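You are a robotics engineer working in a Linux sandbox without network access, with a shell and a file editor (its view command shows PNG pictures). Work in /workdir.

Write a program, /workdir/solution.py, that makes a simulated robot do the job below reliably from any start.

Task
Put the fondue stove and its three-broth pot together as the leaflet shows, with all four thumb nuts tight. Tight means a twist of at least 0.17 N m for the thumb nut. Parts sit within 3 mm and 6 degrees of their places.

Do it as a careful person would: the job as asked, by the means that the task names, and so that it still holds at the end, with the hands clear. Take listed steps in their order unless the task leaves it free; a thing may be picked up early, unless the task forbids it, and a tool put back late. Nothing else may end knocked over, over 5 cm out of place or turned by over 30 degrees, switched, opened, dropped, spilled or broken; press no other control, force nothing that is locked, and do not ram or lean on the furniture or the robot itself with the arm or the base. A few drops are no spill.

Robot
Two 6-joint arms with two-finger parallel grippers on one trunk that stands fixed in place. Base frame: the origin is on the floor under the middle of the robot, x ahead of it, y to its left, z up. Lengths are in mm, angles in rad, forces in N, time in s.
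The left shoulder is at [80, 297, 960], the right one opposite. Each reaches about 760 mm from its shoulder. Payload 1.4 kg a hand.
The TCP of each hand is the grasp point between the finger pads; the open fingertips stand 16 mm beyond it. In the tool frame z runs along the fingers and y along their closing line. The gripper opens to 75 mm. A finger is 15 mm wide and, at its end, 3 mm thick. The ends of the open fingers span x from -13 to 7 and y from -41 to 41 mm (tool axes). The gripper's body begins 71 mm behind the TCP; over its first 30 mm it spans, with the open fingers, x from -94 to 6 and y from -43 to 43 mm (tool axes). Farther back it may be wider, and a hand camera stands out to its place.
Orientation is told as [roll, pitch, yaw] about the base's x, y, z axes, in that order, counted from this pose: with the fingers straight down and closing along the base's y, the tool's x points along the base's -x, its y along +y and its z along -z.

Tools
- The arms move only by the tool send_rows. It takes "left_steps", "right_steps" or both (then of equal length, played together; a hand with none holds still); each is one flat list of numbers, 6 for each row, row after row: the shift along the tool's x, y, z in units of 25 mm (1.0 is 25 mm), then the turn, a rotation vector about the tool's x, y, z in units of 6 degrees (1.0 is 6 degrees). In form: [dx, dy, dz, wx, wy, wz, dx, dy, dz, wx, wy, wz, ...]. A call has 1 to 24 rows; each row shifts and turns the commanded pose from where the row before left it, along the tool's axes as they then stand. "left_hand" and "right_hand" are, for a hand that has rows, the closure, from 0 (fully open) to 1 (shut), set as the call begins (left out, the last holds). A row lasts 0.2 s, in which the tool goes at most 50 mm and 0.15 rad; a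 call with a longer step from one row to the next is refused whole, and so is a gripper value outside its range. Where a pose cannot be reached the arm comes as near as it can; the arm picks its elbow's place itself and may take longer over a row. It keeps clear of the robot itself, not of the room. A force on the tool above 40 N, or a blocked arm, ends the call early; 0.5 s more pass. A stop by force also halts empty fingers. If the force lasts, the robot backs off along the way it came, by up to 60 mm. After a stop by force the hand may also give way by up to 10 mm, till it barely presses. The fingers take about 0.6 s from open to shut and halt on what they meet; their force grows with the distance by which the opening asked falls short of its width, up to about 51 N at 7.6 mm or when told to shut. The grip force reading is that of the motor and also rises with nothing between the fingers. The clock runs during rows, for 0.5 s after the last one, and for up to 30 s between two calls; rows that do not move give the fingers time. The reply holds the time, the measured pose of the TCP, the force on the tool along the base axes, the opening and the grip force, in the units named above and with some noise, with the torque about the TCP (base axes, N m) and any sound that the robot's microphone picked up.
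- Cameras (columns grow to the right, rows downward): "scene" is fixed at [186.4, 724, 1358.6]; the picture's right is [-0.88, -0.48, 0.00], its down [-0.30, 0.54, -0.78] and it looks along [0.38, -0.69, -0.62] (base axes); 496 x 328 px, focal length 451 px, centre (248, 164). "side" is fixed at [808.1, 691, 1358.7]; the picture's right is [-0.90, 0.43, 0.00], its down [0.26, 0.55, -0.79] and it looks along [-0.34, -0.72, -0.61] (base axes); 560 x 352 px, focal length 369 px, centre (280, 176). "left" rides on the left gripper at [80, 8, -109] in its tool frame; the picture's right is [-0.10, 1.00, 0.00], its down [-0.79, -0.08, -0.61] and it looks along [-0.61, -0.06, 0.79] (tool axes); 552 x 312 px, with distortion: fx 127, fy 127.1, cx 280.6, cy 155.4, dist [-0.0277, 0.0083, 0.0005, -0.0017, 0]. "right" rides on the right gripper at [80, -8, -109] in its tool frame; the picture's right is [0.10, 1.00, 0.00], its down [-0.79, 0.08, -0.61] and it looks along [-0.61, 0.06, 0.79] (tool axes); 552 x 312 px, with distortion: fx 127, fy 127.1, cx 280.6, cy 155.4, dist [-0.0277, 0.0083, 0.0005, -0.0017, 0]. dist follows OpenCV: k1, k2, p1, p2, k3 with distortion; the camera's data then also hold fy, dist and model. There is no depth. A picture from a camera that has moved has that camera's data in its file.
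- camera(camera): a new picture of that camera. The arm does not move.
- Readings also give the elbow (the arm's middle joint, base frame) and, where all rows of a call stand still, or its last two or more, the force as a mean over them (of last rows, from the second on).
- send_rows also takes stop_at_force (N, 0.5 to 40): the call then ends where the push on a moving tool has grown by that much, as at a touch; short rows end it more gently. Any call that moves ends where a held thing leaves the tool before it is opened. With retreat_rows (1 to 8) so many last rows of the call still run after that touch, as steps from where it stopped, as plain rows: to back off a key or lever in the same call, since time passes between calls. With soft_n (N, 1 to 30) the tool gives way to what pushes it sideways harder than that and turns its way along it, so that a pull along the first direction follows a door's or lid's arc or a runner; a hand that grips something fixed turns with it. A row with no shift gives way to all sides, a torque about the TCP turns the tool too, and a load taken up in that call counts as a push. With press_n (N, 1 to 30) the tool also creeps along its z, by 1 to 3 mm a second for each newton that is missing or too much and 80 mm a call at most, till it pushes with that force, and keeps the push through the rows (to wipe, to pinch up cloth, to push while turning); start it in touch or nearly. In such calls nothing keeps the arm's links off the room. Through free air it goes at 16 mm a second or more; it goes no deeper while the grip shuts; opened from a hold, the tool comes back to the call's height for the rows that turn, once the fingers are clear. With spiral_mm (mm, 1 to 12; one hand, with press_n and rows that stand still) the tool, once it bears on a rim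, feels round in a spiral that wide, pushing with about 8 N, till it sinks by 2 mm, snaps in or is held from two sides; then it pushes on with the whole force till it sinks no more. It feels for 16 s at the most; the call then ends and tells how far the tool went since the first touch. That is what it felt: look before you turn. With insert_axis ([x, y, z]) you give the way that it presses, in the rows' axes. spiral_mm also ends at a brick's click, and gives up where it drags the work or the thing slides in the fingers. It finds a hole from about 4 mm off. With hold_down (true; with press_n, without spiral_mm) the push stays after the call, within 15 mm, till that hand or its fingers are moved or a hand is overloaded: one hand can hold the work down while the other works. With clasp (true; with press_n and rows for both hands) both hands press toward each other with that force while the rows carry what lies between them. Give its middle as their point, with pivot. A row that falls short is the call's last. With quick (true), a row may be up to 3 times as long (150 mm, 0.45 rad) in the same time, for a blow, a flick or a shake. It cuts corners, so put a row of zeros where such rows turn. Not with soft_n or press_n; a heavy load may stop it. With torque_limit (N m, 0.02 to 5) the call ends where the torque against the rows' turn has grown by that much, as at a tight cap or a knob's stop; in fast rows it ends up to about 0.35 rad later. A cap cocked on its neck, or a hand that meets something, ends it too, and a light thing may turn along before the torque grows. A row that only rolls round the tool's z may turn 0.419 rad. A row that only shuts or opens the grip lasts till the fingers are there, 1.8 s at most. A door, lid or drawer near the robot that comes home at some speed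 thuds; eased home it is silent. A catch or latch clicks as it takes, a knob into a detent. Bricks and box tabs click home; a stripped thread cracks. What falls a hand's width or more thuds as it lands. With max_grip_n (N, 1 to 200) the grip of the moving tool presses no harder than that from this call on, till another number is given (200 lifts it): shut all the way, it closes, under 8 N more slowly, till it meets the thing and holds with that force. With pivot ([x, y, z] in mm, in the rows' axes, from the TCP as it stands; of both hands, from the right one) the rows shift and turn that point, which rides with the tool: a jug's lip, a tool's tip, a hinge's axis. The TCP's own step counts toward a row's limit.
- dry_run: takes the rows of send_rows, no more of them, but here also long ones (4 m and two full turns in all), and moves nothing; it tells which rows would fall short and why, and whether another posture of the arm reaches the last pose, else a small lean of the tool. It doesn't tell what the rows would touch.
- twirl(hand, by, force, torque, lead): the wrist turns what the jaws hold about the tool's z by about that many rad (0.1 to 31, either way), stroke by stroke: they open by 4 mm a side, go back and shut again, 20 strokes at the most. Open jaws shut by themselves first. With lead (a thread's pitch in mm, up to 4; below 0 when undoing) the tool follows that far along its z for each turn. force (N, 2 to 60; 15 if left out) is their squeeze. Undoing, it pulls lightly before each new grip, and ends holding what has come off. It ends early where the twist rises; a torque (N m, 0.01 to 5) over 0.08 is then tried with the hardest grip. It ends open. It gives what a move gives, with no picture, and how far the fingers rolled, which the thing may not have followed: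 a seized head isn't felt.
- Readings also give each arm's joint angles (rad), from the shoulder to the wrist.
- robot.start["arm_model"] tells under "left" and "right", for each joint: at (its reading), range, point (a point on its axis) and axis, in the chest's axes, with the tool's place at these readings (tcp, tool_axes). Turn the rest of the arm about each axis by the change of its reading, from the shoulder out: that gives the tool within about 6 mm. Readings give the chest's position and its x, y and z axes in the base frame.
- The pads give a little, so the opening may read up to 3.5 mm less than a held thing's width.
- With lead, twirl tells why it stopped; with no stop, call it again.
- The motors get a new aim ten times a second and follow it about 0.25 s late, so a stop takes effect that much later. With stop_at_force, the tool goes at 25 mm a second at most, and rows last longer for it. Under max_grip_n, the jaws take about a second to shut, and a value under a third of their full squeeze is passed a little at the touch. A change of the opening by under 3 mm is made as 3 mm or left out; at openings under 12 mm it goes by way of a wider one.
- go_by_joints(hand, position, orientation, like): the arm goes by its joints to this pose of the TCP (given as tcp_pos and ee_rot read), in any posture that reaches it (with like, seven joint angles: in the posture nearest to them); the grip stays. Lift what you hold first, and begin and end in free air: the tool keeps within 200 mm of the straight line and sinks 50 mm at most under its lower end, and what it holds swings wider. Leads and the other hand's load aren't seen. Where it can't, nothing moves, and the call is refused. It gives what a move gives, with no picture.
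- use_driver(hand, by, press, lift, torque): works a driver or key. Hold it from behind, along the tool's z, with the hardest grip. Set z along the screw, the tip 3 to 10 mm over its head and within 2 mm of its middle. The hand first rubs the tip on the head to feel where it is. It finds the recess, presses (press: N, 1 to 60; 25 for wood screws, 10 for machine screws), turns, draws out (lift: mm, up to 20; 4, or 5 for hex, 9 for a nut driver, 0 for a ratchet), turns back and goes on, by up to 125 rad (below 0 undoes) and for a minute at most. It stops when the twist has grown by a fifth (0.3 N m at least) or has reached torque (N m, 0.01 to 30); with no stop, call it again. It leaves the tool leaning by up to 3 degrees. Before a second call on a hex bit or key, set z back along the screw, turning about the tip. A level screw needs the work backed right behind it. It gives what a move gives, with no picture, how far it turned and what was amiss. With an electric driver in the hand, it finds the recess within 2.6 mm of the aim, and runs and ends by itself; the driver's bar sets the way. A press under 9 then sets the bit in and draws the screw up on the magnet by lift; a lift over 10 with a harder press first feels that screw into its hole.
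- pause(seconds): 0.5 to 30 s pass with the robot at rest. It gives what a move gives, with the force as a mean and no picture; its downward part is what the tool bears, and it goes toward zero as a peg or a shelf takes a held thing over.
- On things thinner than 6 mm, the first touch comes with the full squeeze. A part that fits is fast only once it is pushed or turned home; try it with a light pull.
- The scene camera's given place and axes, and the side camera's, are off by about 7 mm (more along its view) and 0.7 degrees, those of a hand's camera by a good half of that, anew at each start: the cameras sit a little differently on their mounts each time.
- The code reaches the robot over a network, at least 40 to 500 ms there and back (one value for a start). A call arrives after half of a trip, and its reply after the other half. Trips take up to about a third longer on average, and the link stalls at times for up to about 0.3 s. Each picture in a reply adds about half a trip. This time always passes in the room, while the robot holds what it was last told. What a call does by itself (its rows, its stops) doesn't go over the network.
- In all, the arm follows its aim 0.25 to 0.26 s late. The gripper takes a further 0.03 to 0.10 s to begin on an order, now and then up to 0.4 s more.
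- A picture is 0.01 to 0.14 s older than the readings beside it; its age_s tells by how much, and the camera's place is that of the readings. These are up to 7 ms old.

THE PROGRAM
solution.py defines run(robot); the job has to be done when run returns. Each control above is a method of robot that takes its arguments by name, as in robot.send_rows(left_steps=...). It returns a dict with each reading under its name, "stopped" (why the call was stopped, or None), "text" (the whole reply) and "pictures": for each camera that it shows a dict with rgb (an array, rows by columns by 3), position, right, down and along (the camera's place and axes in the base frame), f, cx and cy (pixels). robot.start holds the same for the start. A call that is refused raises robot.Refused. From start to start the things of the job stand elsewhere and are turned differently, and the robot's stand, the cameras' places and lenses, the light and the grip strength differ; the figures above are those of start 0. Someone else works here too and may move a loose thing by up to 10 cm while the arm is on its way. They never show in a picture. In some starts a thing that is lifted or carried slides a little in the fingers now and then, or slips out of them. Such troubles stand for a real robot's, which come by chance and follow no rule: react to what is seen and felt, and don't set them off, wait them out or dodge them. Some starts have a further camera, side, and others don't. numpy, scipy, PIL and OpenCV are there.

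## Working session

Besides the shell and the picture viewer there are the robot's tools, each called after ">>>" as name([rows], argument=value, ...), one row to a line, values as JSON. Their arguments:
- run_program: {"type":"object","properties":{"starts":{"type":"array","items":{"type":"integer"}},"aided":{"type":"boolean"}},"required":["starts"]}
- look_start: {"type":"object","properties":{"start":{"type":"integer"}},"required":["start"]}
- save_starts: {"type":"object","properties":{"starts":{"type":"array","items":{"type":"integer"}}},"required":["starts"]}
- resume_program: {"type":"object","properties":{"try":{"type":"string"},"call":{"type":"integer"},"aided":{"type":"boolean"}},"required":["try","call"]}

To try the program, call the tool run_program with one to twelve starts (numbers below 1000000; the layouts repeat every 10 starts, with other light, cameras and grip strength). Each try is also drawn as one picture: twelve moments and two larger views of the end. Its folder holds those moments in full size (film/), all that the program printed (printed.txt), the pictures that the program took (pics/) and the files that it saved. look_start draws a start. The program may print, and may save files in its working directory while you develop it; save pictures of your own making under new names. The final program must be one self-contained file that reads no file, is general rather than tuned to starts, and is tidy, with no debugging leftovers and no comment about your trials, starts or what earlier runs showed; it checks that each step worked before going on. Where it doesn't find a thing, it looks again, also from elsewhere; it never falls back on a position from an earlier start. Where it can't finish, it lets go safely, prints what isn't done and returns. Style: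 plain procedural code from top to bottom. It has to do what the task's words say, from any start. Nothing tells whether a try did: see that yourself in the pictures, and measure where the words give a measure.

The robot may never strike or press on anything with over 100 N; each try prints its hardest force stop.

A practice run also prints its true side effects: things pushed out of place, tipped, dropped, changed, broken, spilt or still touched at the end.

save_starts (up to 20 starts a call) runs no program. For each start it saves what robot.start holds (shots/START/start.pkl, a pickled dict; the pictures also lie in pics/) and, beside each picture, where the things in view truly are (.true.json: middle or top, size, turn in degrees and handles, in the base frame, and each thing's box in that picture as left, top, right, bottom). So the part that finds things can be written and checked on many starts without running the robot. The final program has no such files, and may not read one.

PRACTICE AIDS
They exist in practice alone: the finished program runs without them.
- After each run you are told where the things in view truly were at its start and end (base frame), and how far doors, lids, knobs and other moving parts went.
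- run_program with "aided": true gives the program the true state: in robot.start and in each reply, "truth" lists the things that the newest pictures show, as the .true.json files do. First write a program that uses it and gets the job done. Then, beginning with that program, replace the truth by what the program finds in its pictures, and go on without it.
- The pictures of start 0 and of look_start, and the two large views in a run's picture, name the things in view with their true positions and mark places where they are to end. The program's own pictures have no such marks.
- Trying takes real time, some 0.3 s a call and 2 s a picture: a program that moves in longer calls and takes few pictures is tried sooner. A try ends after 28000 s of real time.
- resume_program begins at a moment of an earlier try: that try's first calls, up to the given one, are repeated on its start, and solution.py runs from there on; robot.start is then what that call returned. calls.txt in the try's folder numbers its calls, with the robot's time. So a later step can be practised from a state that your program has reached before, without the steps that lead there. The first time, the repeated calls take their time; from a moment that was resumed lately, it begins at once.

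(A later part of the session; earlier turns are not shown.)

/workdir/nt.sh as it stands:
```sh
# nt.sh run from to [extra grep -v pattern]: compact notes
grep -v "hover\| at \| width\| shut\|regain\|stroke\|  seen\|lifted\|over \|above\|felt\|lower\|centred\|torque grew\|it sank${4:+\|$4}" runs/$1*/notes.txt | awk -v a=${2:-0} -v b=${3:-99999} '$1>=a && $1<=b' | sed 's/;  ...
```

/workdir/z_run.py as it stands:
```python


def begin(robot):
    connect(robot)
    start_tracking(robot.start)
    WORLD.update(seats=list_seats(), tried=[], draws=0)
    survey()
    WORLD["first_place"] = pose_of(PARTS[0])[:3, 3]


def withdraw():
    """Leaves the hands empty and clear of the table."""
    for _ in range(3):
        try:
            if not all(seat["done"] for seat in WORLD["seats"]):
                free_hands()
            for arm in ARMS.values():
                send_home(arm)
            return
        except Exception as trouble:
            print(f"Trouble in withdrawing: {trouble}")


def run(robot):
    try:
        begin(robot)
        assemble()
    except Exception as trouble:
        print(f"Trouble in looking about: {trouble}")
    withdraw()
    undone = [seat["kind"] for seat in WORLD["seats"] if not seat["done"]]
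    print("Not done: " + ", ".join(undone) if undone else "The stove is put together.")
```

```bash
cd /workdir && ls && cat mk.sh && wc -l src/*.py z_run.py devlog.py
```

```text
calib.py
dev.py
dev_shapes0.py
devba.py
devlog.py
e1.py
e2.py
e3.py
e4.py
e5.py
e6.py
ed.py
exp_lib.py
kin.py
leaf.py
mk.sh
mont.py
nt.sh
pics
rp.py
runs
shots
show.py
solution.py
src
src_v1
src_v2
src_v3
src_v4
src_v5
src_v6
src_v7
st.py
start0
t1.py
t10.py
t11.py
t12.py
t13.py
t14.py
t15.py
t16.py
t17.py
t18.py
t19.py
t2.py
t20.py
t21.py
t22.py
t23.py
t24.py
t25.py
t26.py
t27.py
t28.py
t29.py
t3.py
t30.py
t31.py
t32.py
t33.py
t34.py
t35.py
t36.py
t37.py
t38.py
t39.py
t4.py
t40.py
t41.py
t42.py
t43.py
t44.py
t45.py
t46.py
t47.py
t48.py
t49.py
t5.py
t50.py
t51.py
t52.py
t53.py
t54.py
t55.py
t56.py
t57.py
t58.py
t59.py
t6.py
t60.py
t61.py
t62.py
t63.py
t64.py
t65.py
t66.py
t67.py
t68.py
t69.py
t7.py
t8.py
t9.py
txt.py
up.py
v
wd.py
x1.py
x2.py
x3.py
x4.py
x5.py
z_run.py
# mk.sh [run file] [state file to resume from]
cd /workdir; cat src/*.py ${1:-z_run.py} devlog.py > solution.py
if [ -n "$2" ]; then python - "$2" <<'PY'
import sys,base64,zlib,re
f=sys.argv[1];s=open('solution.py').read()
open('solution.py','w').write(s.replace('#STATE',"_BASE = %s; _STATE = %r"%(re.search(r'state_(\d+)',f)[1],base64.b64encode(zlib.compress(open(f,'rb').read())).decode())))
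PY
fi
python -m pyflakes solution.py 2>/dev/null | grep -v redefinition | head; python -c "import solution"
   109 src/a_math.py
    46 src/b0_solids.py
    42 src/b1_shapes.py
    57 src/b2_kinds.py
   210 src/c_see.py
   234 src/d_arm.py
   205 src/e_track.py
   213 src/f_find.py
   450 src/g_plan.py
   130 src/h_survey.py
   540 src/i_work.py
    32 z_run.py
    59 devlog.py
  2327 total
```

```bash
cd /workdir && bash nt.sh 024_start109 460 1000 | cut -c1-220
```

```text
466  left ring 0.94/232 [-0.2 -0.8 0.8 -0.1 -0.1 -0.2] base 0.90/77 [502.9 -104.2 -0.6]
466 fit nut [570.5 -37.8 853.9] right cost 1.7 tilt 45 
477 STOP  5 (right hand): the held thing left the tool
477 TROUBLE a part slipped out of the right hand 
485    finds nut 0.50 [415 211 746] 0; 0.48 [412 204 752] 90; 0.11 [570 -34 860] 0; 0.00 [  0   0 746] 0;
485   find near nut 0.50 [-21.3 100] lean 0
485    TRUE ([406.0, 206.0, 753.0], 90) believed [417 210 747] 0 True 0.59
485 fit nut [571.8 -37.7 853.9] right cost 1.7 tilt 45 
513   sunk nut 0.77/25 [1.6 1.6 -2.4 -0.2 0.2 -0]
514  probe nut 0.75/23 [2.6 1.7 -0.9 -0.2 0.1 0.3]
516  spiral nut 0.74/23 [1.6 0.8 -4.8 -0.5 0.9 0.2] base 0.81/62 [506.5 -104.2 -1.2]
521  left nut 0.93/43 [0.3 0.2 0.4 0.1 -0.3 0.1] base 0.92/43 [507.1 -106 -1.3]
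521 tighten right span 80 tilt 45 cost 7.4
665  tight 6.03 nut 0.87/34 [67.2 66.9 108.7]
665 fit nut [570.6 -168.1 854] right cost 1.6 tilt 40 
690   sunk nut 0.89/28 [0 -0.3 -5.4 -0.7 0.8 -0.3]
691  probe nut 0.77/27 [1.1 -0.6 -4.4 -0.7 0.8 -0.1]
695  left nut 1.00/41 [0.4 -0.7 0.8 -0.1 -0.3 -0.2] base 0.99/33 [502.8 -103.2 0.3]
695 tighten right span 120 tilt 40 cost 6.3
809  tight 6.10 nut 0.88/42 [67.2 -67.3 109]
809 fit nut [436.1 -34.3 854] left cost 1.3 tilt 35 
817 TROUBLE the grip on the nut is not right 
820 fit nut [436.4 -34.4 854] left cost 1.3 tilt 30 
844   sunk nut 0.42/31 [1.2 -1.6 3.4 -0 -0.4 0.3]
845  probe nut 0.34/29 [3.4 -2.2 4.3 -0.2 -0.4 0.3]
847  spiral nut 0.36/28 [11.2 6.9 -0.2 1.2 0.1 1.6] base 0.91/107 [502.1 -105.2 -0.6]
862   sunk nut 0.43/31 [2.7 -1.9 3.9 -0 0.1 -0.1]
863  probe nut 0.39/31 [3.2 -2.2 4.5 -0.1 0 -0.2]
865  spiral nut 0.41/25 [3.6 12 1.2 0 0.4 -0.2] base 0.97/107 [502.7 -105.8 -0.5]
878   sunk nut 0.37/32 [-0.5 1.3 3.8 0.5 0.4 0.2]
879  probe nut 0.39/33 [-0.1 0.3 4.6 0.4 0.3 0.1]
881  spiral nut 0.49/28 [-11.4 14.8 -14.3 1.4 0.7 0.3] base 0.90/114 [503.2 -105.7 -0.3]
897   sunk nut 0.62/34 [3.1 -0.5 1.6 0.8 0.9 0.6]
898  probe nut 0.62/34 [2.7 -2.7 2.1 0.6 1.1 0.3]
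900  spiral nut 0.54/28 [-10.9 -6.9 -1.7 0.7 1.1 0.4] base 0.94/106 [504.1 -103.8 -0.2]
912   sunk nut 0.58/34 [1.2 -2.6 1.6 -0.5 -0.4 -0.2]
913  probe nut 0.60/33 [2.9 -4 1.9 -0.6 -0.4 -0.2]
915  spiral nut 0.53/27 [-11.4 -6.5 -2.9 0.6 1.3 -1.1] base 0.92/105 [502.3 -105.7 -0.5]
931   sunk nut 0.60/34 [3.6 -3.1 0.7 0.2 0.2 -0.1]
932  probe nut 0.58/32 [5.5 -4 0.9 -0.1 0.2 -0.1]
943   sunk nut 0.69/34 [-3.4 3.7 -0.4 0.9 1 0.3]
944  probe nut 0.70/33 [-2 2.1 -0.1 0.7 1.1 0.2]
946  spiral nut 0.64/28 [-2.7 2.8 -9.8 0.3 1 0.2] base 0.94/107 [503.8 -104.5 -0.3]
951  left nut 0.58/31 [-7.9 10.6 -3.7 8.9 -5.6 5] base 0.92/95 [503.6 -104.8 -0.4]
953  left nut 0.78/26 [-8.9 3.8 -8.8 8.6 -1.1 -8.2] base 0.99/71 [503.8 -104.2 -0.4]
955  left nut 0.69/15 [-1.8 6.9 -11.8 15.6 1.2 -7.6] base 0.95/75 [502.3 -104.7 -0.3]
955 TROUBLE the nut doesn't sit in its place 
955 fit nut [435.6 -37.4 854] left cost 2.5 tilt 50 
967    finds base 0.28 [ 475 -119  749] 0;
967   find near base 0.28 [0 0] lean 0
967    TRUE None believed [501 -105 749] 0 False 0.20
967 TROUBLE the base has moved 
969 STOP  6 (left hand): the held thing left the tool
969 TROUBLE a part slipped out of the left hand 
977    finds nut 0.18 [432 115 746] 0; 0.21 [428 114 752] 90; 0.06 [437 -45 860] 0; 0.00 [  0   0 746] 0;
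977   find near nut 0.21 [0 0] lean 4
977    TRUE ([495.0, -52.0, 854.0], 0) believed [436 140 927] 4 False 0.62
982    finds base 0.40 [459  32 749] 0;
982    finds nut 0.35 [589  43 746] 0; 0.36 [590  44 752] 90; 0.07 [441 -37 860] 0;
982   search [('base', (0.4), [459.0, 32.0, 749.0]), ('nut', (0.36), [590.0, 44.0, 752.0])]
982 fit nut [419.3 117.9 854] left cost 1.2 tilt 20 
```

```bash
cd /workdir && bash mk.sh && cat src/i_work.py
```

```text
# ---------------------------------------------------------------- handling parts


def state(part):
    return f"{part['kind']} {part['support']:.2f}/{part['shown']:.0f}"


def approach(part, arm, grip, opening):
    """Brings the open fingers round a part, guided by the hand's camera."""
    facts, name = GRIPS[part["kind"]], arm["name"]
    WORLD["tried"].append(pose_of(part) @ grip)
    travel(arm, shifted(pose_of(part) @ grip, UP * 45), opening)
    for height in (min(facts["top"] - facts["low"] + 4, 30), 0):
        before = pose_of(part)
        unsettle(part, doubts(4, 0, 0, 4) if height else doubts(1, 0, 0, 1))
        view = look(name, WIDE)
        regain(part, view, doubts(5, 0, 0, 5))
        note(" hover", state(part), gap(pose_of(part), before)[[0, 1, 5]] * [1, 1, 1 / DEG])
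        if absent(part):
            rise(arm, 30)
            look_for(part, arm, view)
            check(False, f"the {part['kind']} was not where it had been")
        check(norm(gap(pose_of(part), before) * LEVER) < 40, f"the {part['kind']} has moved")
        goal = shifted(pose_of(part) @ grip, UP * height)
        check(solve(arm, goal, arm["angles"])[1] < 1, f"the {part['kind']} is out of reach")
        glide({name: [goal]}, pace=10)
        settle(arm, goal, 2 if height else 1.5, 3)
        check(norm(gap(tool(arm), goal)[:3]) < 6, f"the fingers don't get round the {part['kind']}")
    note(" at", err(inv(grip) @ inv(pose_of(part)) @ tool(arm)))


def grasp(part, arm, grip, opening):
    width = GRIPS[part["kind"]]["width"]
    approach(part, arm, grip, opening)
    set_jaws(arm, 0)
    arm["held"] = arm["width"]
    note(" width", arm["width"], WORLD["reply"][arm["name"] + "_grasp_force"])
    check(max(width - 5, 0.4) < arm["width"] < width + 4, f"the grip on the {part['kind']} is not right")


def look_at_load(arm, slide, droop=0.2):
    """Looks how the held part sits; it may have slid down between the pads, swung in them or drooped to one side.

    Only a part that reaches far out of the pads swings much, and only one that is held by its wall droops much."""
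    part, pose = arm["load"], tool(arm)
    pivot, fair = upright(*pose[:3, 3], bearing(pose[:3, 1]) - 90 * DEG), max(0.35, 0.72 * part["support"])
    swing = 1.3 * DEG * min(1, (norm(part["offset"][:3, 3]) / 55) ** 2)
    doubt = np.array([0.3, 0.1, 1, droop * DEG, swing, 0.3 * DEG])
    unsettle(part, slide * doubt, pivot)
    view = look(arm["name"], WIDE if slide > 1 else (4, 3, 2, 2))
    regain(part, view, doubts(3, 4, 6, 4) if "wall" in GRIPS[part["kind"]] else 4.5 * doubt, pivot, fair)
    return view


def check_hold(part):
    check(part["support"] > 0.22 or part["shown"] < 12, f"the {part['kind']} has slid far in the fingers")


def sunk(part):
    """How far a part on the stove has to rise to be free of its seat."""
    seat = SEATS[part["kind"]]
    near = norm(middle_of(part)[:2] - middle_of(PARTS[0])[:2]) < 110
    return near * max(0, TABLE + seat["height"] + seat["entry"] - pose_of(part)[2, 3])


def pick(plan):
    """Takes hold of a part as planned and lifts it."""
    part, arm, grip, slant = plan["part"], plan["arm"], plan["grip"], plan.get("slant", 0)
    if "end" in plan:
        reset(part, pose_of(part) @ plan["end"], doubts(4, 0.1, 0.1, 4))
    grasp(part, arm, inv(pose_of(part)) @ swung(part, grip, slant) @ grip, GRIPS[part["kind"]]["opening"] + 40 * abs(slant))
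    pose = swung(part, grip, slant)
    aside = (inv(tool(arm)) @ pose @ grip)[1, 3]
    part["offset"] = inv(pose_of(part["carrier"])) @ shifted(pose, -aside * tool(arm)[:3, 1])
    unsettle(part, doubts(1 + 5 * abs(slant), 0.2, 0.5, 1 + 3 * lying(part)))
    tips = "wall" in GRIPS[part["kind"]] or on_stove(part)
    view = look(arm["name"], WIDE if lying(part) else (5, 4, 3, 2, 2))
    regain(part, view, doubts(2, tips, 4 * tips, 6), frame(tool(arm)[:3, 3]))
    if not on_stove(part):
        part["came_from"] = pose_of(part)
    hand_over(part, arm)
    arm["load"], part["seat"] = part, None
    note(" shut", state(part), err(part["offset"] @ grip))
    arm["sag_variance"] += (0.3 * DEG) ** 2
    rise(arm, 35 + sunk(part))
    look_at_load(arm, 1.5, 1.5 if "wall" in GRIPS[part["kind"]] else 0.3)
    note(" lifted", state(part), err(part["offset"] @ grip), arm["width"], WORLD["reply"][arm["name"] + "_ft_force"])
    check_hold(part)


def held_at(part, pose, height=0.0):
    """The TCP's pose with the held part so far above a pose."""
    return shifted(pose, UP * height) @ inv(part["offset"])


def sink(arm, place, depth, play):
    """Lowers the held part's foot onto a place in small steps, and on till it is stopped or has gone so deep.

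    Below the place it is steered only where it is off by more than the play."""
    foot, owed = pose_of(arm["load"])[:3, 3], 0
    for _ in range(24):
        aside, height = (place - foot)[:2], foot[2] - place[2]
        if owed > 3.2 + np.clip(height - 2, 0, 2.3) or height < -depth:
            break
        if height > 0:
            due = creep(arm, foot, np.r_[0.7 * aside, -np.clip(height + 1.8 - 4 * max(0, norm(aside) - 0.5), 0, 1.8)])
        else:
            due = creep(arm, foot, np.r_[0.7 * unit(aside) * np.clip(norm(aside) - play, 0, 1.5), -1.8])
        above, foot = foot, pose_of(arm["load"])[:3, 3]
        owed = 0.75 * owed + (foot - above - due)[2]


def ease(arm):
    """Takes the push off the fingers."""
    glide({arm["name"]: [shifted(tool(arm), UP * 0.3)]}, free=False)


def let_go(arm, opening):
    """Opens the fingers and lifts them away."""
    if arm["load"]:
        hand_over(arm["load"], None)
    arm["load"] = None
    set_jaws(arm, opening)
    arm["sag_variance"] += (0.3 * DEG) ** 2
    rise(arm, 42)


def set_down(arm, spot):
    """Stands or lays the held part at a spot on the table."""
    part = arm["load"]
    travel(arm, held_at(part, spot, 30))
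    look_at_load(arm, 1.5)
    glide({arm["name"]: [held_at(part, spot, 5)]}, pace=10)
    settle(arm, held_at(part, spot, 5), 2.5, 2)
    sink(arm, spot[:3, 3] + 8 * UP, 9, 2 if part["kind"] == "nut" else 5)
    ease(arm)
    let_go(arm, GRIPS[part["kind"]]["opening"])
    reset(part, shifted(spot, (pose_of(part) - spot)[:3, 3] * [1, 1, 0]), doubts(3, 0.1, 0.1, 3))
    view = look(arm["name"], WIDE)
    regain(part, view, doubts(5, 0, 0, 5))
    note(" parked", state(part), err(inv(spot) @ pose_of(part)))
    if absent(part):
        look_for(part, arm, view)


def shove(plan):
    """Pulls a hollow part nearer, or pushes a nut over, with the shut fingertips."""
    part, arm = plan["part"], plan["arm"]
    approach(part, arm, plan["grip"], 3)
    glide({arm["name"]: [shifted(tool(arm), shift) for shift in plan["path"]]}, pace=5, free=False)
    glide({arm["name"]: [shifted(tool(arm), 40 * UP - 0.1 * plan["path"][-1])]}, pace=10, free=False)
    set_jaws(arm, 75)
    look_for(part, arm, look(arm["name"], WIDE))


def stretch_at(places):
    """How far the arms have to reach for the farthest rod, with the base at each of the places."""
    reaches = [norm(places[..., None, :2] + CORNERS - arm["points"][0, :2]) for arm in ARMS.values()]
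    return 0.8 * np.min(reaches, 0).max(-1) + 0.2 * np.mean(reaches, (0, -1))


def draw_base():
    """Pulls the base a little nearer by its front rods, if its back rods are hard to reach and the way is free."""
    base, loaded = PARTS[0], list(filter(on_stove, PARTS))
    place, edge = pose_of(base)[:3, 3], apply(pose_of(base), SKINS["base"][SKINS["base"][:, 2] == 0])
    if stretch_at(place) < 635 or WORLD["draws"] > 2:
        return
    shifts = lattice((-42, -30), (0, 30), 3)
    shifts = shifts[norm(shifts) < 43] + (WORLD["first_place"] - place) * [1, 1, 0]
    swept = edge + np.multiply.outer([0.3, 0.65, 1], shifts)[:, :, None]
    room = room_round(swept.reshape(-1, 3), *loaded).reshape(swept.shape[:3]).min((0, 2))
    gains = (stretch_at(place) - stretch_at(place + shifts)) * (room > 7)
    goal, grips = upright(*place + shifts[gains.argmax()]), {}
    for name, side in SIDES.items() if gains.max() > 15 else ():
        holds = shifted(HOLDS["base"], (-67, 67 * side, 0))
        cost = pick_costs(base, holds)[name] + pose_costs(ARMS[name], goal @ holds, 30, known_parts(*loaded), base, 45)
        cost[side * np.sin(COURSES) > -0.3] = np.inf
        if np.isfinite(cost.min()):
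            grips[name] = best_of(holds, cost)
    if len(grips) < 2:
        return
    note("draw base", f"{stretch_at(place):.0f}", err(pose_of(base)), shifts[gains.argmax()])
    WORLD["draws"] += 1
    for name, grip in grips.items():
        grasp(base, ARMS[name], grip, GRIPS["base"]["opening"])
    start = pose_of(base)
    before = {name: tool(arm) for name, arm in ARMS.items()}
    glide({name: [goal @ inv(start) @ pose] for name, pose in before.items()}, pace=4, free=False)
    moved = np.mean([gap(tool(arm), before[name])[:3] for name, arm in ARMS.items()], 0)
    base["offset"] = shifted(start, moved * [1, 1, 0])
    unsettle(base, doubts(4, 0, 0, 2))
    for arm in ARMS.values():
        ease(arm)
        let_go(arm, GRIPS["base"]["opening"])
        regain(base, look(arm["name"], WIDE), doubts(5, 0, 0, 3))
        rise(arm, 45)
    note(" drawn", state(base), moved, err(pose_of(base)))


# ---------------------------------------------------------------- putting the stove together

# Where a part is tried in turn, in mm along and across the camera's line of sight.
AIMS = [(0, 0), (2, 0), (-2, 0), (0, 1.5), (0, -1.5), (4, 0), (-4, 0)]


def look_at_stove(arm, doubt):
    """Looks where the base has slid to, and how the held part sits."""
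    base, before = PARTS[0], pose_of(PARTS[0])
    unsettle(base, doubts(doubt, 0, 0, doubt / 2.5))
    view = look_at_load(arm, min(doubt / 2, 1.5)) if arm["load"] else look(arm["name"], WIDE)
    regain(base, view, doubts(5, 0, 0, 3))
    if base["shown"] > 30 and absent(base):
        find_near(base, [view])
        check(base["found"] and norm(gap(pose_of(base), before) * LEVER) < 30, "the base has moved")
    return view


def is_in(part, seat, slack):
    """Whether the foot of a part is all round inside the mouth of its seat, and within so many mm of its axis."""
    off, entry = gap(pose_of(part), place_of(seat)), seat["entry"]
    depth = entry - seat["bevel"] - off[2] - min(entry / 12, 1) * seat["rim"] * norm(off[3:5])
    return norm(off[:2]) < slack and depth > min(3.5, 0.55 * (entry - seat["drop"]))


def astray(part, seat):
    """Whether a part lies too far off or too much aslant for a small spiral to find its seat."""
    off = gap(pose_of(part), place_of(seat))
    return norm(off[:2]) > 5.5 or norm(off[3:5]) > 6 * DEG


def take_as_in(part, seat, doubt):
    """Takes in that the foot of a part lies on the axis of its seat."""
    believe(part, place_of(seat), doubts(doubt, 1e3, 1e3, 1e3), named(seat["on"])[0])


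def where(part, seat):
    return state(part), gap(pose_of(part), shifted(place_of(seat), UP * seat["entry"])) / [1, 1, 1, DEG, DEG, DEG]


def feed_in(arm, seat, aim):
    """Lowers the held part into the mouth of its seat, feeling round where it meets the rim. Tells whether it went in."""
    part, entry = arm["load"], seat["entry"]
    settle(arm, held_at(part, place_of(seat), entry + 10), 1.3, 3)
    look_at_stove(arm, 1)
    settle(arm, held_at(part, place_of(seat), entry + 9), 1.6, 2)
    sight = bearing(pose_of(part)[:3, 3] - pose_of(CAMERAS[arm["name"]])[:3, 3])
    mouth = place_of(seat)[:3, 3] + rot(UP * sight) @ np.r_[np.multiply(aim, 1 + seat["bevel"] / 3), entry + 1]
    note("  above", *where(part, seat))
    sink(arm, mouth, 1 + min(entry - seat["drop"], 8) + 1.5 * seat["bevel"], seat["play"] + seat["bevel"])
    note("  sunk", *where(part, seat))
    look_at_stove(arm, 1 + seat["bevel"] / 2)
    note(" probe", *where(part, seat))
    if is_in(part, seat, 5.5) or astray(part, seat) or seat["bevel"]:
        return is_in(part, seat, 5.5)
    feel_round(arm)
    note("  felt", *where(part, seat))
    unsettle(PARTS[0], doubts(4, 0, 0, 2))
    if is_in(part, seat, 13):
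        take_as_in(part, seat, seat["play"] + 0.5)
    look_at_stove(arm, 2.5)
    note(" spiral", *where(part, seat), state(PARTS[0]), err(pose_of(PARTS[0]))[[0, 1, 5]])
    return is_in(part, seat, 9)


def lower(arm, seat):
    """Lets the held part down in its seat to just above its place. Tells whether it went without catching."""
    part, rest = arm["load"], seat["drop"]
    for stride in (15 if seat["bevel"] else 45, 45, 45, 45):
        height = gap(pose_of(part), place_of(seat))[2]
        if height < rest + 2:
            break
        take_as_in(part, seat, seat["play"] + 0.5)
        glide({arm["name"]: [held_at(part, place_of(seat), max(rest, height - stride))]}, pace=7, free=False)
        if height > 15:
            look_at_stove(arm, 1.5)
        note("  lower", *where(part, seat), WORLD["reply"][arm["name"] + "_ft_force"])
        if seat["bevel"] and (absent(part) or astray(part, seat)):
            return False
    return True


def centre(arm, seat, held):
    """Draws a part that the fingers hold in its seat onto the stove's axis; held is its pose in the tool's frame."""
    goal, foot = apply(pose_of(PARTS[0]), seat["offset"][:3, 3]), (tool(arm) @ held)[:3, 3]
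    goal[2] = np.clip(goal[2] + seat["drop"], foot[2] - 1.5, foot[2] + 0.3)
    inward = (goal - foot)[:2] @ (foot - arm["points"][0])[:2] < 0
    track = [foot - goal]
    for _ in range(6):
        if norm((goal - foot)[:2]) < 0.5 or foot[2] - goal[2] > 0.4 * seat["entry"]:
            break
        creep(arm, foot, np.clip(0.8 * (goal - foot), -2, 2), inward)
        foot = (tool(arm) @ held)[:3, 3]
        track.append(foot - goal)
    note("  centred", seat["kind"], inward, *track)


def insert(arm, seat):
    """Gets the held part into its seat; where it catches, it is lifted and tried close by. Tells whether it is down."""
    part = arm["load"]
    for aim in AIMS:
        if feed_in(arm, seat, aim) and lower(arm, seat):
            return gap(pose_of(part), place_of(seat))[2] < seat["drop"] + 5
        glide({arm["name"]: [shifted(tool(arm), UP * (10 + sunk(part)))]}, pace=5, free=False)
        look_at_stove(arm, 3)
    check(False, f"the {part['kind']} doesn't go into its seat")


def sits(part, seat):
    """Whether a part showed in its seat in the last picture."""
    off = gap(pose_of(part), place_of(seat))
    turn = abs(off[5]) if KINDS[part["kind"]]["period"] else 0
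    return (part["shown"] > 4 and part["support"] > 0.35 and norm(off[:2]) < 5 and turn < 4 * DEG
            and abs(off[2]) < 2.8 and norm(off[3:5]) < min(5 * DEG, 2.4 / seat["rim"]))


def confirm(arm, part, seat, down):
    """Makes sure, if need be from three sides, that a part which was let go sits in its seat."""
    for side in (0, 1, -1):
        unsettle(part, doubts(1, 1.5, 1.5, 2))
        if side:
            go_aside(arm, middle_of(part), side)
        view = look_at_stove(arm, 1.5 + abs(side))
        regain(part, view, doubts(4, 4 if down else 10, 4, 4))
        note(" left", state(part), gap(pose_of(part), place_of(seat)) / [1, 1, 1, DEG, DEG, DEG], state(PARTS[0]), err(pose_of(PARTS[0]))[[0, 1, 5]])
        if sits(part, seat):
            believe(part, place_of(seat), doubts(seat["play"], 0.3, 0.2, 1e3), named(seat["on"])[0])
            part["seat"] = seat
            return
    part["seat"] = None
    if absent(part):
        look_for(part, arm, view)
    check(False, f"the {part['kind']} doesn't sit in its place")


def put(arm, seat):
    """Carries the held part to its seat, lets it down and makes sure that it sits there."""
    part, base = arm["load"], PARTS[0]
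    travel(arm, held_at(part, place_of(seat), seat["entry"] + 18))
    look_at_stove(arm, 3)
    note(" over", state(part), state(base), err(inv(place_of(seat)) @ pose_of(part)))
    check_hold(part)
    down = insert(arm, seat)
    if down and KINDS[part["kind"]]["count"] == 1:
        unsettle(part, doubts(seat.get("blur", 0.8), 0, 0, 0))
        take_as_in(part, seat, 0.8 * seat["play"])
        ease(arm)
        centre(arm, seat, part["offset"])
    else:
        ease(arm)
    let_go(arm, GRIPS[part["kind"]]["opening"])
    hand_over(part, base)
    part["turned"] = 0
    if down:
        unsettle(part, doubts(3, 9, 3, 0))
        believe(part, place_of(seat), doubts(1, 0.1, 0.1, 1e3), base)
    confirm(arm, part, seat, down)


def gauge(parts):
    """Looks at parts on the stove from four sides. Tells how far the farthest lies off its axis."""
    for part in parts:
        unsettle(part, doubts(2, 0, 0, 0))
    for arm in sorted(ARMS.values(), key=lambda arm: norm(tool(arm)[:3, 3] - middle_of(parts[0]))):
        for side in (1, -1):
            go_aside(arm, middle_of(parts[0]), side)
            look_at_stove(arm, 1)
            note("  gauge", *[f"{state(part)} {part['offset'][:2, 3]}" for part in parts])
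    return max(norm(part["offset"][:2, 3]) for part in parts)


def true_up(seat):
    """The play in the seats of a stack adds up: shifts the stack by one of its parts till it is near the stove's axis."""
    parts = named(*seat["stack"])
    part, kind = parts[0], seat["stack"][0]
    while gauge(parts) > seat["limit"] and seat["shifts"] < 3:
        seat["shifts"] += 1
        name, cost = min(pick_costs(part, HOLDS[kind]).items(), key=lambda pair: pair[1].min())
        if not np.isfinite(cost.min()):
            break
        arm, grip, offset = ARMS[name], best_of(HOLDS[kind], cost), part["offset"]
        note("true up", kind, name, f"{cost.min():.1f}")
        grasp(part, arm, grip, GRIPS[kind]["opening"])
        held = inv(tool(arm)) @ pose_of(PARTS[0]) @ offset
        held[1, 3] -= (held @ grip)[1, 3]
        centre(arm, next(other for other in WORLD["seats"] if other["kind"] == kind), held)
        shift = (inv(pose_of(PARTS[0])) @ tool(arm) @ held - offset)[:3, 3] * [1, 1, 0]
        part["offset"] = offset
        for other in parts:
            other["offset"] = shifted(other["offset"], shift)
        let_go(arm, GRIPS[kind]["opening"])
        confirm(arm, filled_by(seat), seat, True)


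def look_at_nut(arm, nut):
    """Looks how far down its rod a nut is, and seeks it if it isn't there."""
    unsettle(nut, doubts(0, 0.5, 0, 0))
    view = look_at_stove(arm, 2)
    note("  seen", f"{nut['turned']:.1f}", state(nut), err(nut["offset"])[:3], state(PARTS[0]), err(pose_of(PARTS[0]))[[0, 1, 5]])
    if absent(nut) and nut["turned"] < 2:
        rise(arm, 40)
        regain(nut, look_at_stove(arm, 3), doubts(1, 2, 1, 0))
        if absent(nut):
            nut["seat"] = None
            look_for(nut, arm, view)
        check(False, "a nut doesn't show on its rod")


def arc(nut, grip, start, end, step):
    """The TCP's poses as it goes clockwise round a nut, from the angle start to end, sinking a little."""
    angles = np.linspace(start, end, int(abs(end - start) / step) + 2)[1:]
    return [turning_pose(nut) @ upright(0, 0, 0.5 - 0.5 * angle, -angle) @ grip for angle in angles]


def tighten(nut):
    """Runs a nut down its thread, stroke by stroke, till its twist stops slow strokes again and again."""
    plan = best_strokes(nut)
    check(np.isfinite(plan["cost"]), "no hand can turn a nut")
    arm, grip, name = plan["arm"], plan["grip"], plan["arm"]["name"]
    note("tighten", name, f"span {plan['span'] / DEG:.0f} tilt {180 - lean_of(grip) / DEG:.0f} cost {plan['cost']:.1f}")
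    WORLD["tried"].append(turning_pose(nut) @ grip)
    travel(arm, shifted(turning_pose(nut) @ grip, UP * 33), 38)
    unseen, angle, stops = np.inf, 0, 0
    while stops < (3 if nut["turned"] > 5.5 else 6):
        if nut["turned"] > 10:
            nut["seat"] = None
            check(False, "a nut doesn't get tight")
        if unseen > 100 * DEG or stops:
            look_at_nut(arm, nut)
            unseen = 0
        way_back = arc(nut, grip, angle, 0, 7.5 * DEG)
        glide({name: way_back}, pace=40 if angle else 10)
        settle(arm, way_back[-1], 2, 3)
        check(norm(gap(tool(arm), way_back[-1])[:3]) < 5, "the fingers don't get round a nut")
        set_jaws(arm, 20 if nut["turned"] < 5.5 else 0)
        check(21 < arm["width"] < 29, "the fingers miss a nut")
        before, step = tool(arm), 1.5 if stops else 4 if nut["turned"] > 5.5 else 7
        twist = TWIST if nut["turned"] < 7.5 else SLIPPING_TWIST
        stopped = glide({name: arc(nut, grip, 0, plan["span"], step * DEG)}, pace=40, free=False, torque_limit=twist)
        angle = -gap(tool(arm), before)[5]
        note("  stroke", f"{angle / DEG:.0f}", arm["width"], WORLD["reply"][name + "_grasp_force"], WORLD["reply"][name + "_moment"][2], WORLD["reply"][name + "_ft_force"])
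        stops = (stops + 1 if angle < 25 * DEG else 1) if stopped else 0
        unseen += angle
        nut["turned"] += angle / (2 * np.pi)
        nut["offset"][2, 3] = max(nut["offset"][2, 3] - angle / (2 * np.pi), NUT_DOWN)
        set_jaws(arm, 38)
    rise(arm, 40)
    look_at_nut(arm, nut)
    note(" tight", f"{nut['turned']:.2f}", state(nut), err(nut["offset"])[:3])
    check(nut["offset"][2, 3] < NUT_DOWN + 2.5, "a nut is stuck on its thread")


def at_hand(seat):
    """The parts that could still go into a seat."""
    return [part for part in named(seat["kind"]) if part["found"] and not part["seat"]]


def advance(seat):
    """Does the next thing toward filling a seat: fits a part, or first makes that possible."""
    parts = at_hand(seat)
    parts = [part for part in parts if on_stove(part)] or [part for part in parts if not lying(part)] or parts
    check(parts, f"no {seat['kind']} is to be seen")
    plan = best_move(parts, seat)
    if plan["cost"] > 14:
        plan = cheapest([plan, best_clearing(parts, seat)])
    check(np.isfinite(plan["cost"]), f"no grip takes the {seat['kind']} to its place")
    note(plan["move"], plan["part"]["kind"], plan["goal"][:3, 3] if "goal" in plan else plan["path"][-1], plan["arm"]["name"], f"cost {plan['cost']:.1f} tilt {180 - lean_of(plan['grip']) / DEG:.0f}", f"slant {plan['slant'] / DEG:.0f}" if "slant" in plan else "")
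    if plan["move"] == "shove":
        shove(plan)
    elif plan["move"] == "park":
        pick(plan)
        set_down(plan["arm"], plan["goal"])
    else:
        seat["offset"] = inv(pose_of(PARTS[0])) @ frame(apply(pose_of(PARTS[0]), seat["offset"][:3, 3]), plan["goal"][:3, :3])
        pick(plan)
        put(plan["arm"], seat)


def free_hands():
    """Puts down what is still held, looks for what has slipped out, and takes the fingers away from the parts."""
    for arm in ARMS.values():
        part = arm["load"]
        if holding(arm):
            rise(arm, 45 + sunk(part))
            set_down(arm, best_parking(arm))
        elif part:
            hand_over(part, None)
            arm["load"], part["found"] = None, False
            rise(arm, 40)
            set_jaws(arm, 75)
            look_for(part, arm, look(arm["name"], WIDE))
        elif arm["opening"] < 75 and tool(arm)[2, 3] < TABLE + 240:
            ease(arm)
            let_go(arm, max(arm["opening"], min(arm["width"] + 16, 75)))


def filled_by(seat):
    return next((part for part in PARTS if part["seat"] is seat and part["found"]), None)


def fill(seat):
    """Gets a seat filled, and a nut tight, in spite of mishaps. Tells whether that worked."""
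    calm, vain_searches = True, 0
    for _ in range(14):
        try:
            if not calm:
                free_hands()
            review()
            search()
            calm, vain_searches = True, vain_searches + bool(missing(seat["kind"]))
            if vain_searches > 4 and not at_hand(seat) and not filled_by(seat):
                break
            if not any(leg["seat"] for leg in named("leg")):
                draw_base()
            if not filled_by(seat):
                advance(seat)
            if filled_by(seat):
                if seat["kind"] == "nut":
                    tighten(filled_by(seat))
                if "stack" in seat:
                    true_up(seat)
                WORLD["tried"].clear()
                return True
        except Exception as trouble:
            print(f"Trouble with the {seat['kind']}: {trouble}")
            note("TROUBLE", trouble, "" if isinstance(trouble, RuntimeError) else _tb.format_exc()[-600:])
            calm = False
    return False


def list_seats():
    return [{"bevel": 0, "drop": 0.08 * facts["entry"], **facts, "kind": kind, "done": False, "shifts": 0, "offset": upright(*spot, facts["height"], facts.get("yaw", 0))}
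            for kind, facts in SEATS.items() for spot in (CORNERS if KINDS[kind]["count"] > 1 else [(0, 0)])]


def assemble():
    for seat in WORLD["seats"]:
        seat["done"] = seat["done"] or fill(seat)
        if not seat["done"]:
            break
```

```bash
cd /workdir && bash nt.sh 024_start109 982 1200 | cut -c1-220; cat z_run.py devlog.py
```

```text
982    finds base 0.40 [459  32 749] 0;
982    finds nut 0.35 [589  43 746] 0; 0.36 [590  44 752] 90; 0.07 [441 -37 860] 0;
982   search [('base', (0.4), [459.0, 32.0, 749.0]), ('nut', (0.36), [590.0, 44.0, 752.0])]
982 fit nut [419.3 117.9 854] left cost 1.2 tilt 20 
1011   sunk nut 0.99/29 [0.5 -0.5 -5.7 1.3 2.2 -0.1]
1012  probe nut 0.97/27 [0.4 -0.9 -5.4 1.2 2.2 -0.1]
1016  left nut 1.00/38 [-0.2 -0.4 0.3 -0.1 0.2 -0.2] base 0.94/102 [459.5 31.4 -20.6]
1016 tighten left span 120 tilt 15 cost 4.4
1131  tight 6.11 nut 1.00/32 [-67 66.9 108.5]
1131   review nut [590.8 47.6 752.5]
1135    finds nut 0.17 [727 102 746] 0; 0.23 [632 -52 752] 90; 0.05 [370  -5 861] 0; 0.00 [  0   0 746] 0;
1135   find near nut 0.23 [0 0] lean 90
1135    TRUE ([494.0, -52.0, 854.0], 0) believed [591 48 753] 90 False 0.89
1140    finds nut 0.26 [606 469 746] 0; 0.23 [570 421 752] 90; 0.10 [381  -4 861] 0;
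1140   search [('nut', (0.26), [591.0, 48.0, 753.0])]
1146    finds nut 0.26 [606 468 746] 0; 0.22 [613 381 752] 90; 0.08 [381 -14 861] 0;
1146   search [('nut', (0.26), [591.0, 47.0, 753.0])]
1152    finds nut 0.22 [606 472 746] 0; 0.21 [610 383 752] 90; 0.08 [381 -14 861] 0;
1152   search [('nut', (0.22), [591.0, 47.0, 753.0])]
1158    finds nut 0.20 [606 468 746] 0; 0.21 [611 383 752] 90; 0.07 [381 -12 860] 0;
1158   search [('nut', (0.21), [591.0, 48.0, 753.0])]
1164    finds nut 0.21 [606 469 746] 0; 0.20 [610 383 752] 90; 0.08 [381  -6 860] 0;
1164   search [('nut', (0.3), [632.0, -52.0, 752.0])]
1164 shove nut [26 15 4] right cost 1.6 tilt 139 
1171    finds nut 0.16 [770 -48 746] 0; 0.15 [747 -40 752] 90; 0.00 [  0   0 860] 0; 0.00 [  0   0 746] 0;
1171   find near nut 0.16 [0 0] lean 90
1171    TRUE ([494.0, -52.0, 854.0], 0) believed [632 -52 752] 90 False 0.00
1171 TROUBLE the nut was not where it had been 
1177    finds nut 0.27 [605 468 746] 0; 0.23 [567 423 752] 90; 0.10 [381  -3 860] 0;
1177   search [('nut', (0.27), [632.0, -52.0, 752.0])]
1183    finds nut 0.25 [606 472 746] 0; 0.22 [614 383 752] 90; 0.07 [381 -12 860] 0;
1183   search [('nut', (0.25), [632.0, -52.0, 752.0])]
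1189    finds nut 0.22 [606 471 746] 0; 0.22 [613 383 752] 90; 0.07 [381 -11 860] 0;
1189   search [('nut', (0.22), [632.0, -52.0, 752.0])]
1195    finds nut 0.20 [615 388 746] 0; 0.21 [614 383 752] 90; 0.07 [381 -11 860] 0;
1195   search [('nut', (0.21), [632.0, -52.0, 752.0])]


def begin(robot):
    connect(robot)
    start_tracking(robot.start)
    WORLD.update(seats=list_seats(), tried=[], draws=0)
    survey()
    WORLD["first_place"] = pose_of(PARTS[0])[:3, 3]


def withdraw():
    """Leaves the hands empty and clear of the table."""
    for _ in range(3):
        try:
            if not all(seat["done"] for seat in WORLD["seats"]):
                free_hands()
            for arm in ARMS.values():
                send_home(arm)
            return
        except Exception as trouble:
            print(f"Trouble in withdrawing: {trouble}")


def run(robot):
    try:
        begin(robot)
        assemble()
    except Exception as trouble:
        print(f"Trouble in looking about: {trouble}")
    withdraw()
    undone = [seat["kind"] for seat in WORLD["seats"] if not seat["done"]]
    print("Not done: " + ", ".join(undone) if undone else "The stove is put together.")

# ---- development wrapper (not in the final program)
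import pickle as _pickle, time as _time, traceback as _tb
np.set_printoptions(precision=1, suppress=True, linewidth=170)
_LOG = []; _NOTES = []; _SEEN = {}
def err(P): return np.r_[P[:3, 3], rotvec(P) / DEG]
def note(*a): _NOTES.append(f'{len(_LOG) - 1} ' + ' '.join(' '.join(str(x).split()).replace('[ ', '[').replace(' ]', ']') if isinstance(x, np.ndarray) else str(x) for x in a))
def _strip(r):
    r = dict(r); r['pictures'] = {c: {k: v for k, v in p.items() if k != 'rgb'} for c, p in r.get('pictures', {}).items()}
    return r
class _Spy:
    def __init__(s, robot): s.r = robot; s.start = robot.start; s.Refused = robot.Refused; _LOG.append(('start', {}, _strip(robot.start)))
    def __getattr__(s, n):
        def f(**k):
            r = getattr(s.r, n)(**k); _LOG.append((n, k, _strip(r)))
            if r.get('stopped'): note('STOP', r['stopped'])
            if 'out of reach' in r.get('text', ''): note('REACH', r['text'].split('out of reach')[1][35:140])
            return r
        return f
_digest = digest
def digest(view, *a):
    _digest(view, *a); arm = view['camera']['carrier']
    _SEEN[len(_LOG) - 1] = dict(pose=view['pose'], tool=tool(arm) if arm else None, things=[(t['kind'], t['pose'], t.get('support'), t.get('shown'), t['offset'][1, 3]) for t in scene_for(view)])
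def truth_near(word, place):
    T = next((r["truth"] for n, k, r in _LOG[::-1] if r.get("truth")), [])
    T = sorted((norm(np.array(t["centre"]) - place), np.round(t["centre"]).tolist(), round(t.get("tilt", 0))) for t in T if word in t["name"])
    return T[0][1:] if T else None
_find_near = find_near
def find_near(part, views):
    slim = [{k: v for k, v in view.items() if k not in ('likeness', 'free', 'rgb', 'tones')} for view in views]
    _pickle.dump(({k: v for k, v in WORLD.items() if k not in ('robot', 'reply')}, ARMS, CAMERAS, PARTS, part, slim), open(f'fn_{len(_LOG) - 1 + _BASE}.pkl', 'wb'))
    _find_near(part, views)
    note("   TRUE", truth_near(part["kind"], middle_of(part)), "believed", middle_of(part).round(), f"{lean_of(pose_of(part)) / DEG:.0f} {part['found']} {part['support']:.2f}")
_take_view = take_view
def take_view(name):
    view = _take_view(name); view['n'] = len(_LOG) - 1
    return view
_fill = fill
def fill(seat):
    if _LOG[-1][0] != 'start': _pickle.dump(({k: v for k, v in WORLD.items() if k not in ('robot', 'reply')}, ARMS, CAMERAS, PARTS), open(f'state_{len(_LOG) - 1 + _BASE}.pkl', 'wb'))
    return _fill(seat)
_BASE = 0; _STATE = None
#STATE
if _STATE:
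    import base64 as _b64, zlib as _z
    def begin(robot):
        w, a, c, p = _pickle.loads(_z.decompress(_b64.b64decode(_STATE)))
        WORLD.update(w, robot=robot); ARMS.update(a); CAMERAS.update(c); PARTS[:] = p
        for part in PARTS: part['shape'] = SHAPES[part['kind']]
        for seat in WORLD['seats']:
            if not seat['done']: seat.update(SEATS[seat['kind']]); seat['offset'][2, 3] = seat['height']
_run = run
def run(robot):
    t0 = _time.time(); c0 = _time.process_time()
    try: _run(_Spy(robot))
    except BaseException: print(_tb.format_exc()[-900:])
    finally:
        _pickle.dump(_LOG, open('log.pkl', 'wb')); _pickle.dump(_SEEN, open('seen.pkl', 'wb')); open('notes.txt', 'w').write('\n'.join(_NOTES) + '\n')
        print('DEV calls', len(_LOG), 'pics', sum(n == 'camera' for n, k, r in _LOG), 'real', round(_time.time() - t0), 'cpu', round(_time.process_time() - c0))
```

```bash
cd /workdir && cat nt.sh; grep -E '^(8[0-4][0-9]|9[4-6][0-9]) ' runs/024_start109/notes.txt | cut -c1-200; ls runs/024_start109 runs/024_start109/pics | tail -60 | tr '\n' ' '
```

```text
# nt.sh run from to [extra grep -v pattern]: compact notes
grep -v "hover\| at \| width\| shut\|regain\|stroke\|  seen\|lifted\|over \|above\|felt\|lower\|centred\|torque grew\|it sank${4:+\|$4}" runs/$1*/notes.txt | awk -v a=${2:-0} -v b=${3:-99999} '$1>=a && $1<=b' | sed 's/; the commanded pose is now the measured one//; s/stopped in row//; s/np.float64//g; s/\. / /g; s/\.\]/]/g' | awk '$2=="peck"{n++; next} $2=="down"{printf "[%d pecks] ", n; n=0; next} {print}' | cut -c1-125
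801   seen 6.1 nut 0.71/33 [67.2 -67.2 109.] base 0.81/126 [503. -102.3 -0.1]
805 STOP stopped in row 3 (right hand): the torque grew by the amount asked; the commanded pose is now the measured one
805   stroke 1 23.8 53.7 -0.11 [-5.4, -0.1, -2.6]
809   seen 6.1 nut 0.88/42 [67.2 -67.3 109.] base 0.79/79 [503. -101.4 -0.]
809  tight 6.10 nut 0.88/42 [67.2 -67.3 109.]
809 fit nut [436.1 -34.3 854.] left cost 1.3 tilt 35 
812   regain nut 0.52 0.56
812  hover nut 0.52/42 [2.2 -0.6 -0.]
815   regain nut 0.50 0.49
815  hover nut 0.50/44 [0.7 -0.5 -0.]
816  at [-0.1 -0. 0.2 -0.2 0.1 0.1]
817  width 12.4 54.3
817 TROUBLE the grip on the nut is not right 
820 fit nut [436.4 -34.4 854.] left cost 1.3 tilt 30 
822  hover nut 0.76/41 [0.7 -6.3 0.]
824   regain nut 0.64 0.54
824  hover nut 0.64/42 [-1.1 0.2 0.]
825  at [-0.7 0.2 -0.7 0. -0.2 0.2]
826  width 23.4 54.3
827   regain nut 0.40 0.32
827  shut nut 0.40/32 [1.4 -0.5 1.1 0. 0.1 -0.1]
829  lifted nut 0.39/33 [0.9 -0.6 -0.4 0.1 0. -0.1] 23.4 [-0.7, 1.1, -2.3]
831  over nut 0.38/29 base 0.93/102 [-0.7 1.6 23.8 0.9 0.2 -0.5]
833   above nut 0.42/31 [0.2 0.5 11.2 0.1 -0. 0.2]
844   sunk nut 0.42/31 [1.2 -1.6 3.4 -0. -0.4 0.3]
845   regain nut 0.34 0.41
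845  probe nut 0.34/29 [3.4 -2.2 4.3 -0.2 -0.4 0.3]
846 STOP stopped in row 2 (left hand): it sank and bears again, or is held from two sides; the commanded pose is now the measured one
846   felt nut 0.34/29 [11.9 4.1 0.7 1.1 -0. 1.5]
847  spiral nut 0.36/28 [11.2 6.9 -0.2 1.2 0.1 1.6] base 0.91/107 [502.1 -105.2 -0.6]
943   sunk nut 0.69/34 [-3.4 3.7 -0.4 0.9 1. 0.3]
944  probe nut 0.70/33 [-2. 2.1 -0.1 0.7 1.1 0.2]
945 STOP stopped in row 2 (left hand): it sank and bears again, or is held from two sides; the commanded pose is now the measured one
945   felt nut 0.70/33 [-2.2 3.1 -8.8 0.7 1. 0.3]
946  spiral nut 0.64/28 [-2.7 2.8 -9.8 0.3 1. 0.2] base 0.94/107 [503.8 -104.5 -0.3]
951   regain nut 0.07 0.58
951  left nut 0.58/31 [-7.9 10.6 -3.7 8.9 -5.6 5.] base 0.92/95 [503.6 -104.8 -0.4]
953   regain nut 0.39 0.78
953  left nut 0.78/26 [-8.9 3.8 -8.8 8.6 -1.1 -8.2] base 0.99/71 [503.8 -104.2 -0.4]
955   regain nut 0.21 0.69
955  left nut 0.69/15 [-1.8 6.9 -11.8 15.6 1.2 -7.6] base 0.95/75 [502.3 -104.7 -0.3]
955 TROUBLE the nut doesn't sit in its place 
955 fit nut [435.6 -37.4 854.] left cost 2.5 tilt 50 
957   regain nut 0.65 0.61
957  hover nut 0.65/23 [1. 0.5 0.2]
959   regain nut 0.64 0.68
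959  hover nut 0.64/27 [-0.2 -1.3 0.6]
960  at [-0.8 -0.5 -0.5 0.1 -0.1 0.1]
961  width 23.7 54.1
962  shut nut 0.86/20 [0.5 -0.4 1.4 0.3 -0.9 0.9]
964   regain nut 0.56 0.78
964  lifted nut 0.78/24 [-0.6 0.1 3.6 -1.4 0.9 1.5] 22.6 [3.1, -3.3, -18.1]
967   regain base 0.20 0.27
967    finds base 0.28 [ 475. -119.  749.] 0;
967   find near base 0.28 [0. 0.] lean 0
967    TRUE None believed [501. -105. 749.] 0 False 0.20
967 TROUBLE the base has moved 
969 STOP stopped in row 6 (left hand): the held thing left the tool; the commanded pose is now the measured one
969 TROUBLE a part slipped out of the left hand 
873_left.json 873_left.png 880_left.json 880_left.png 882_left.json 882_left.png 886_left.json 886_left.png 888_left.json 888_left.png 890_left.json 890_left.png 892_left.json 892_left.png 904_left.json 904_left.png 906_left.json 906_left.png 909_left.json 909_left.png 913_left.json 913_left.png 922_left.json 922_left.png 924_left.json 924_left.png 927_left.json 927_left.png 929_left.json 929_left.png 939_left.json 939_left.png 941_left.json 941_left.png 944_left.json 944_left.png 948_left.json 948_left.png 958_left.json 958_left.png 960_left.json 960_left.png 963_left.json 963_left.png 965_left.json 965_left.png 973_left.json 973_left.png 976_left.json 976_left.png 979_left.json 979_left.png 981_left.json 981_left.png 993_left.json 993_left.png 995_left.json 995_left.png 997_left.json 997_left.png 
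```

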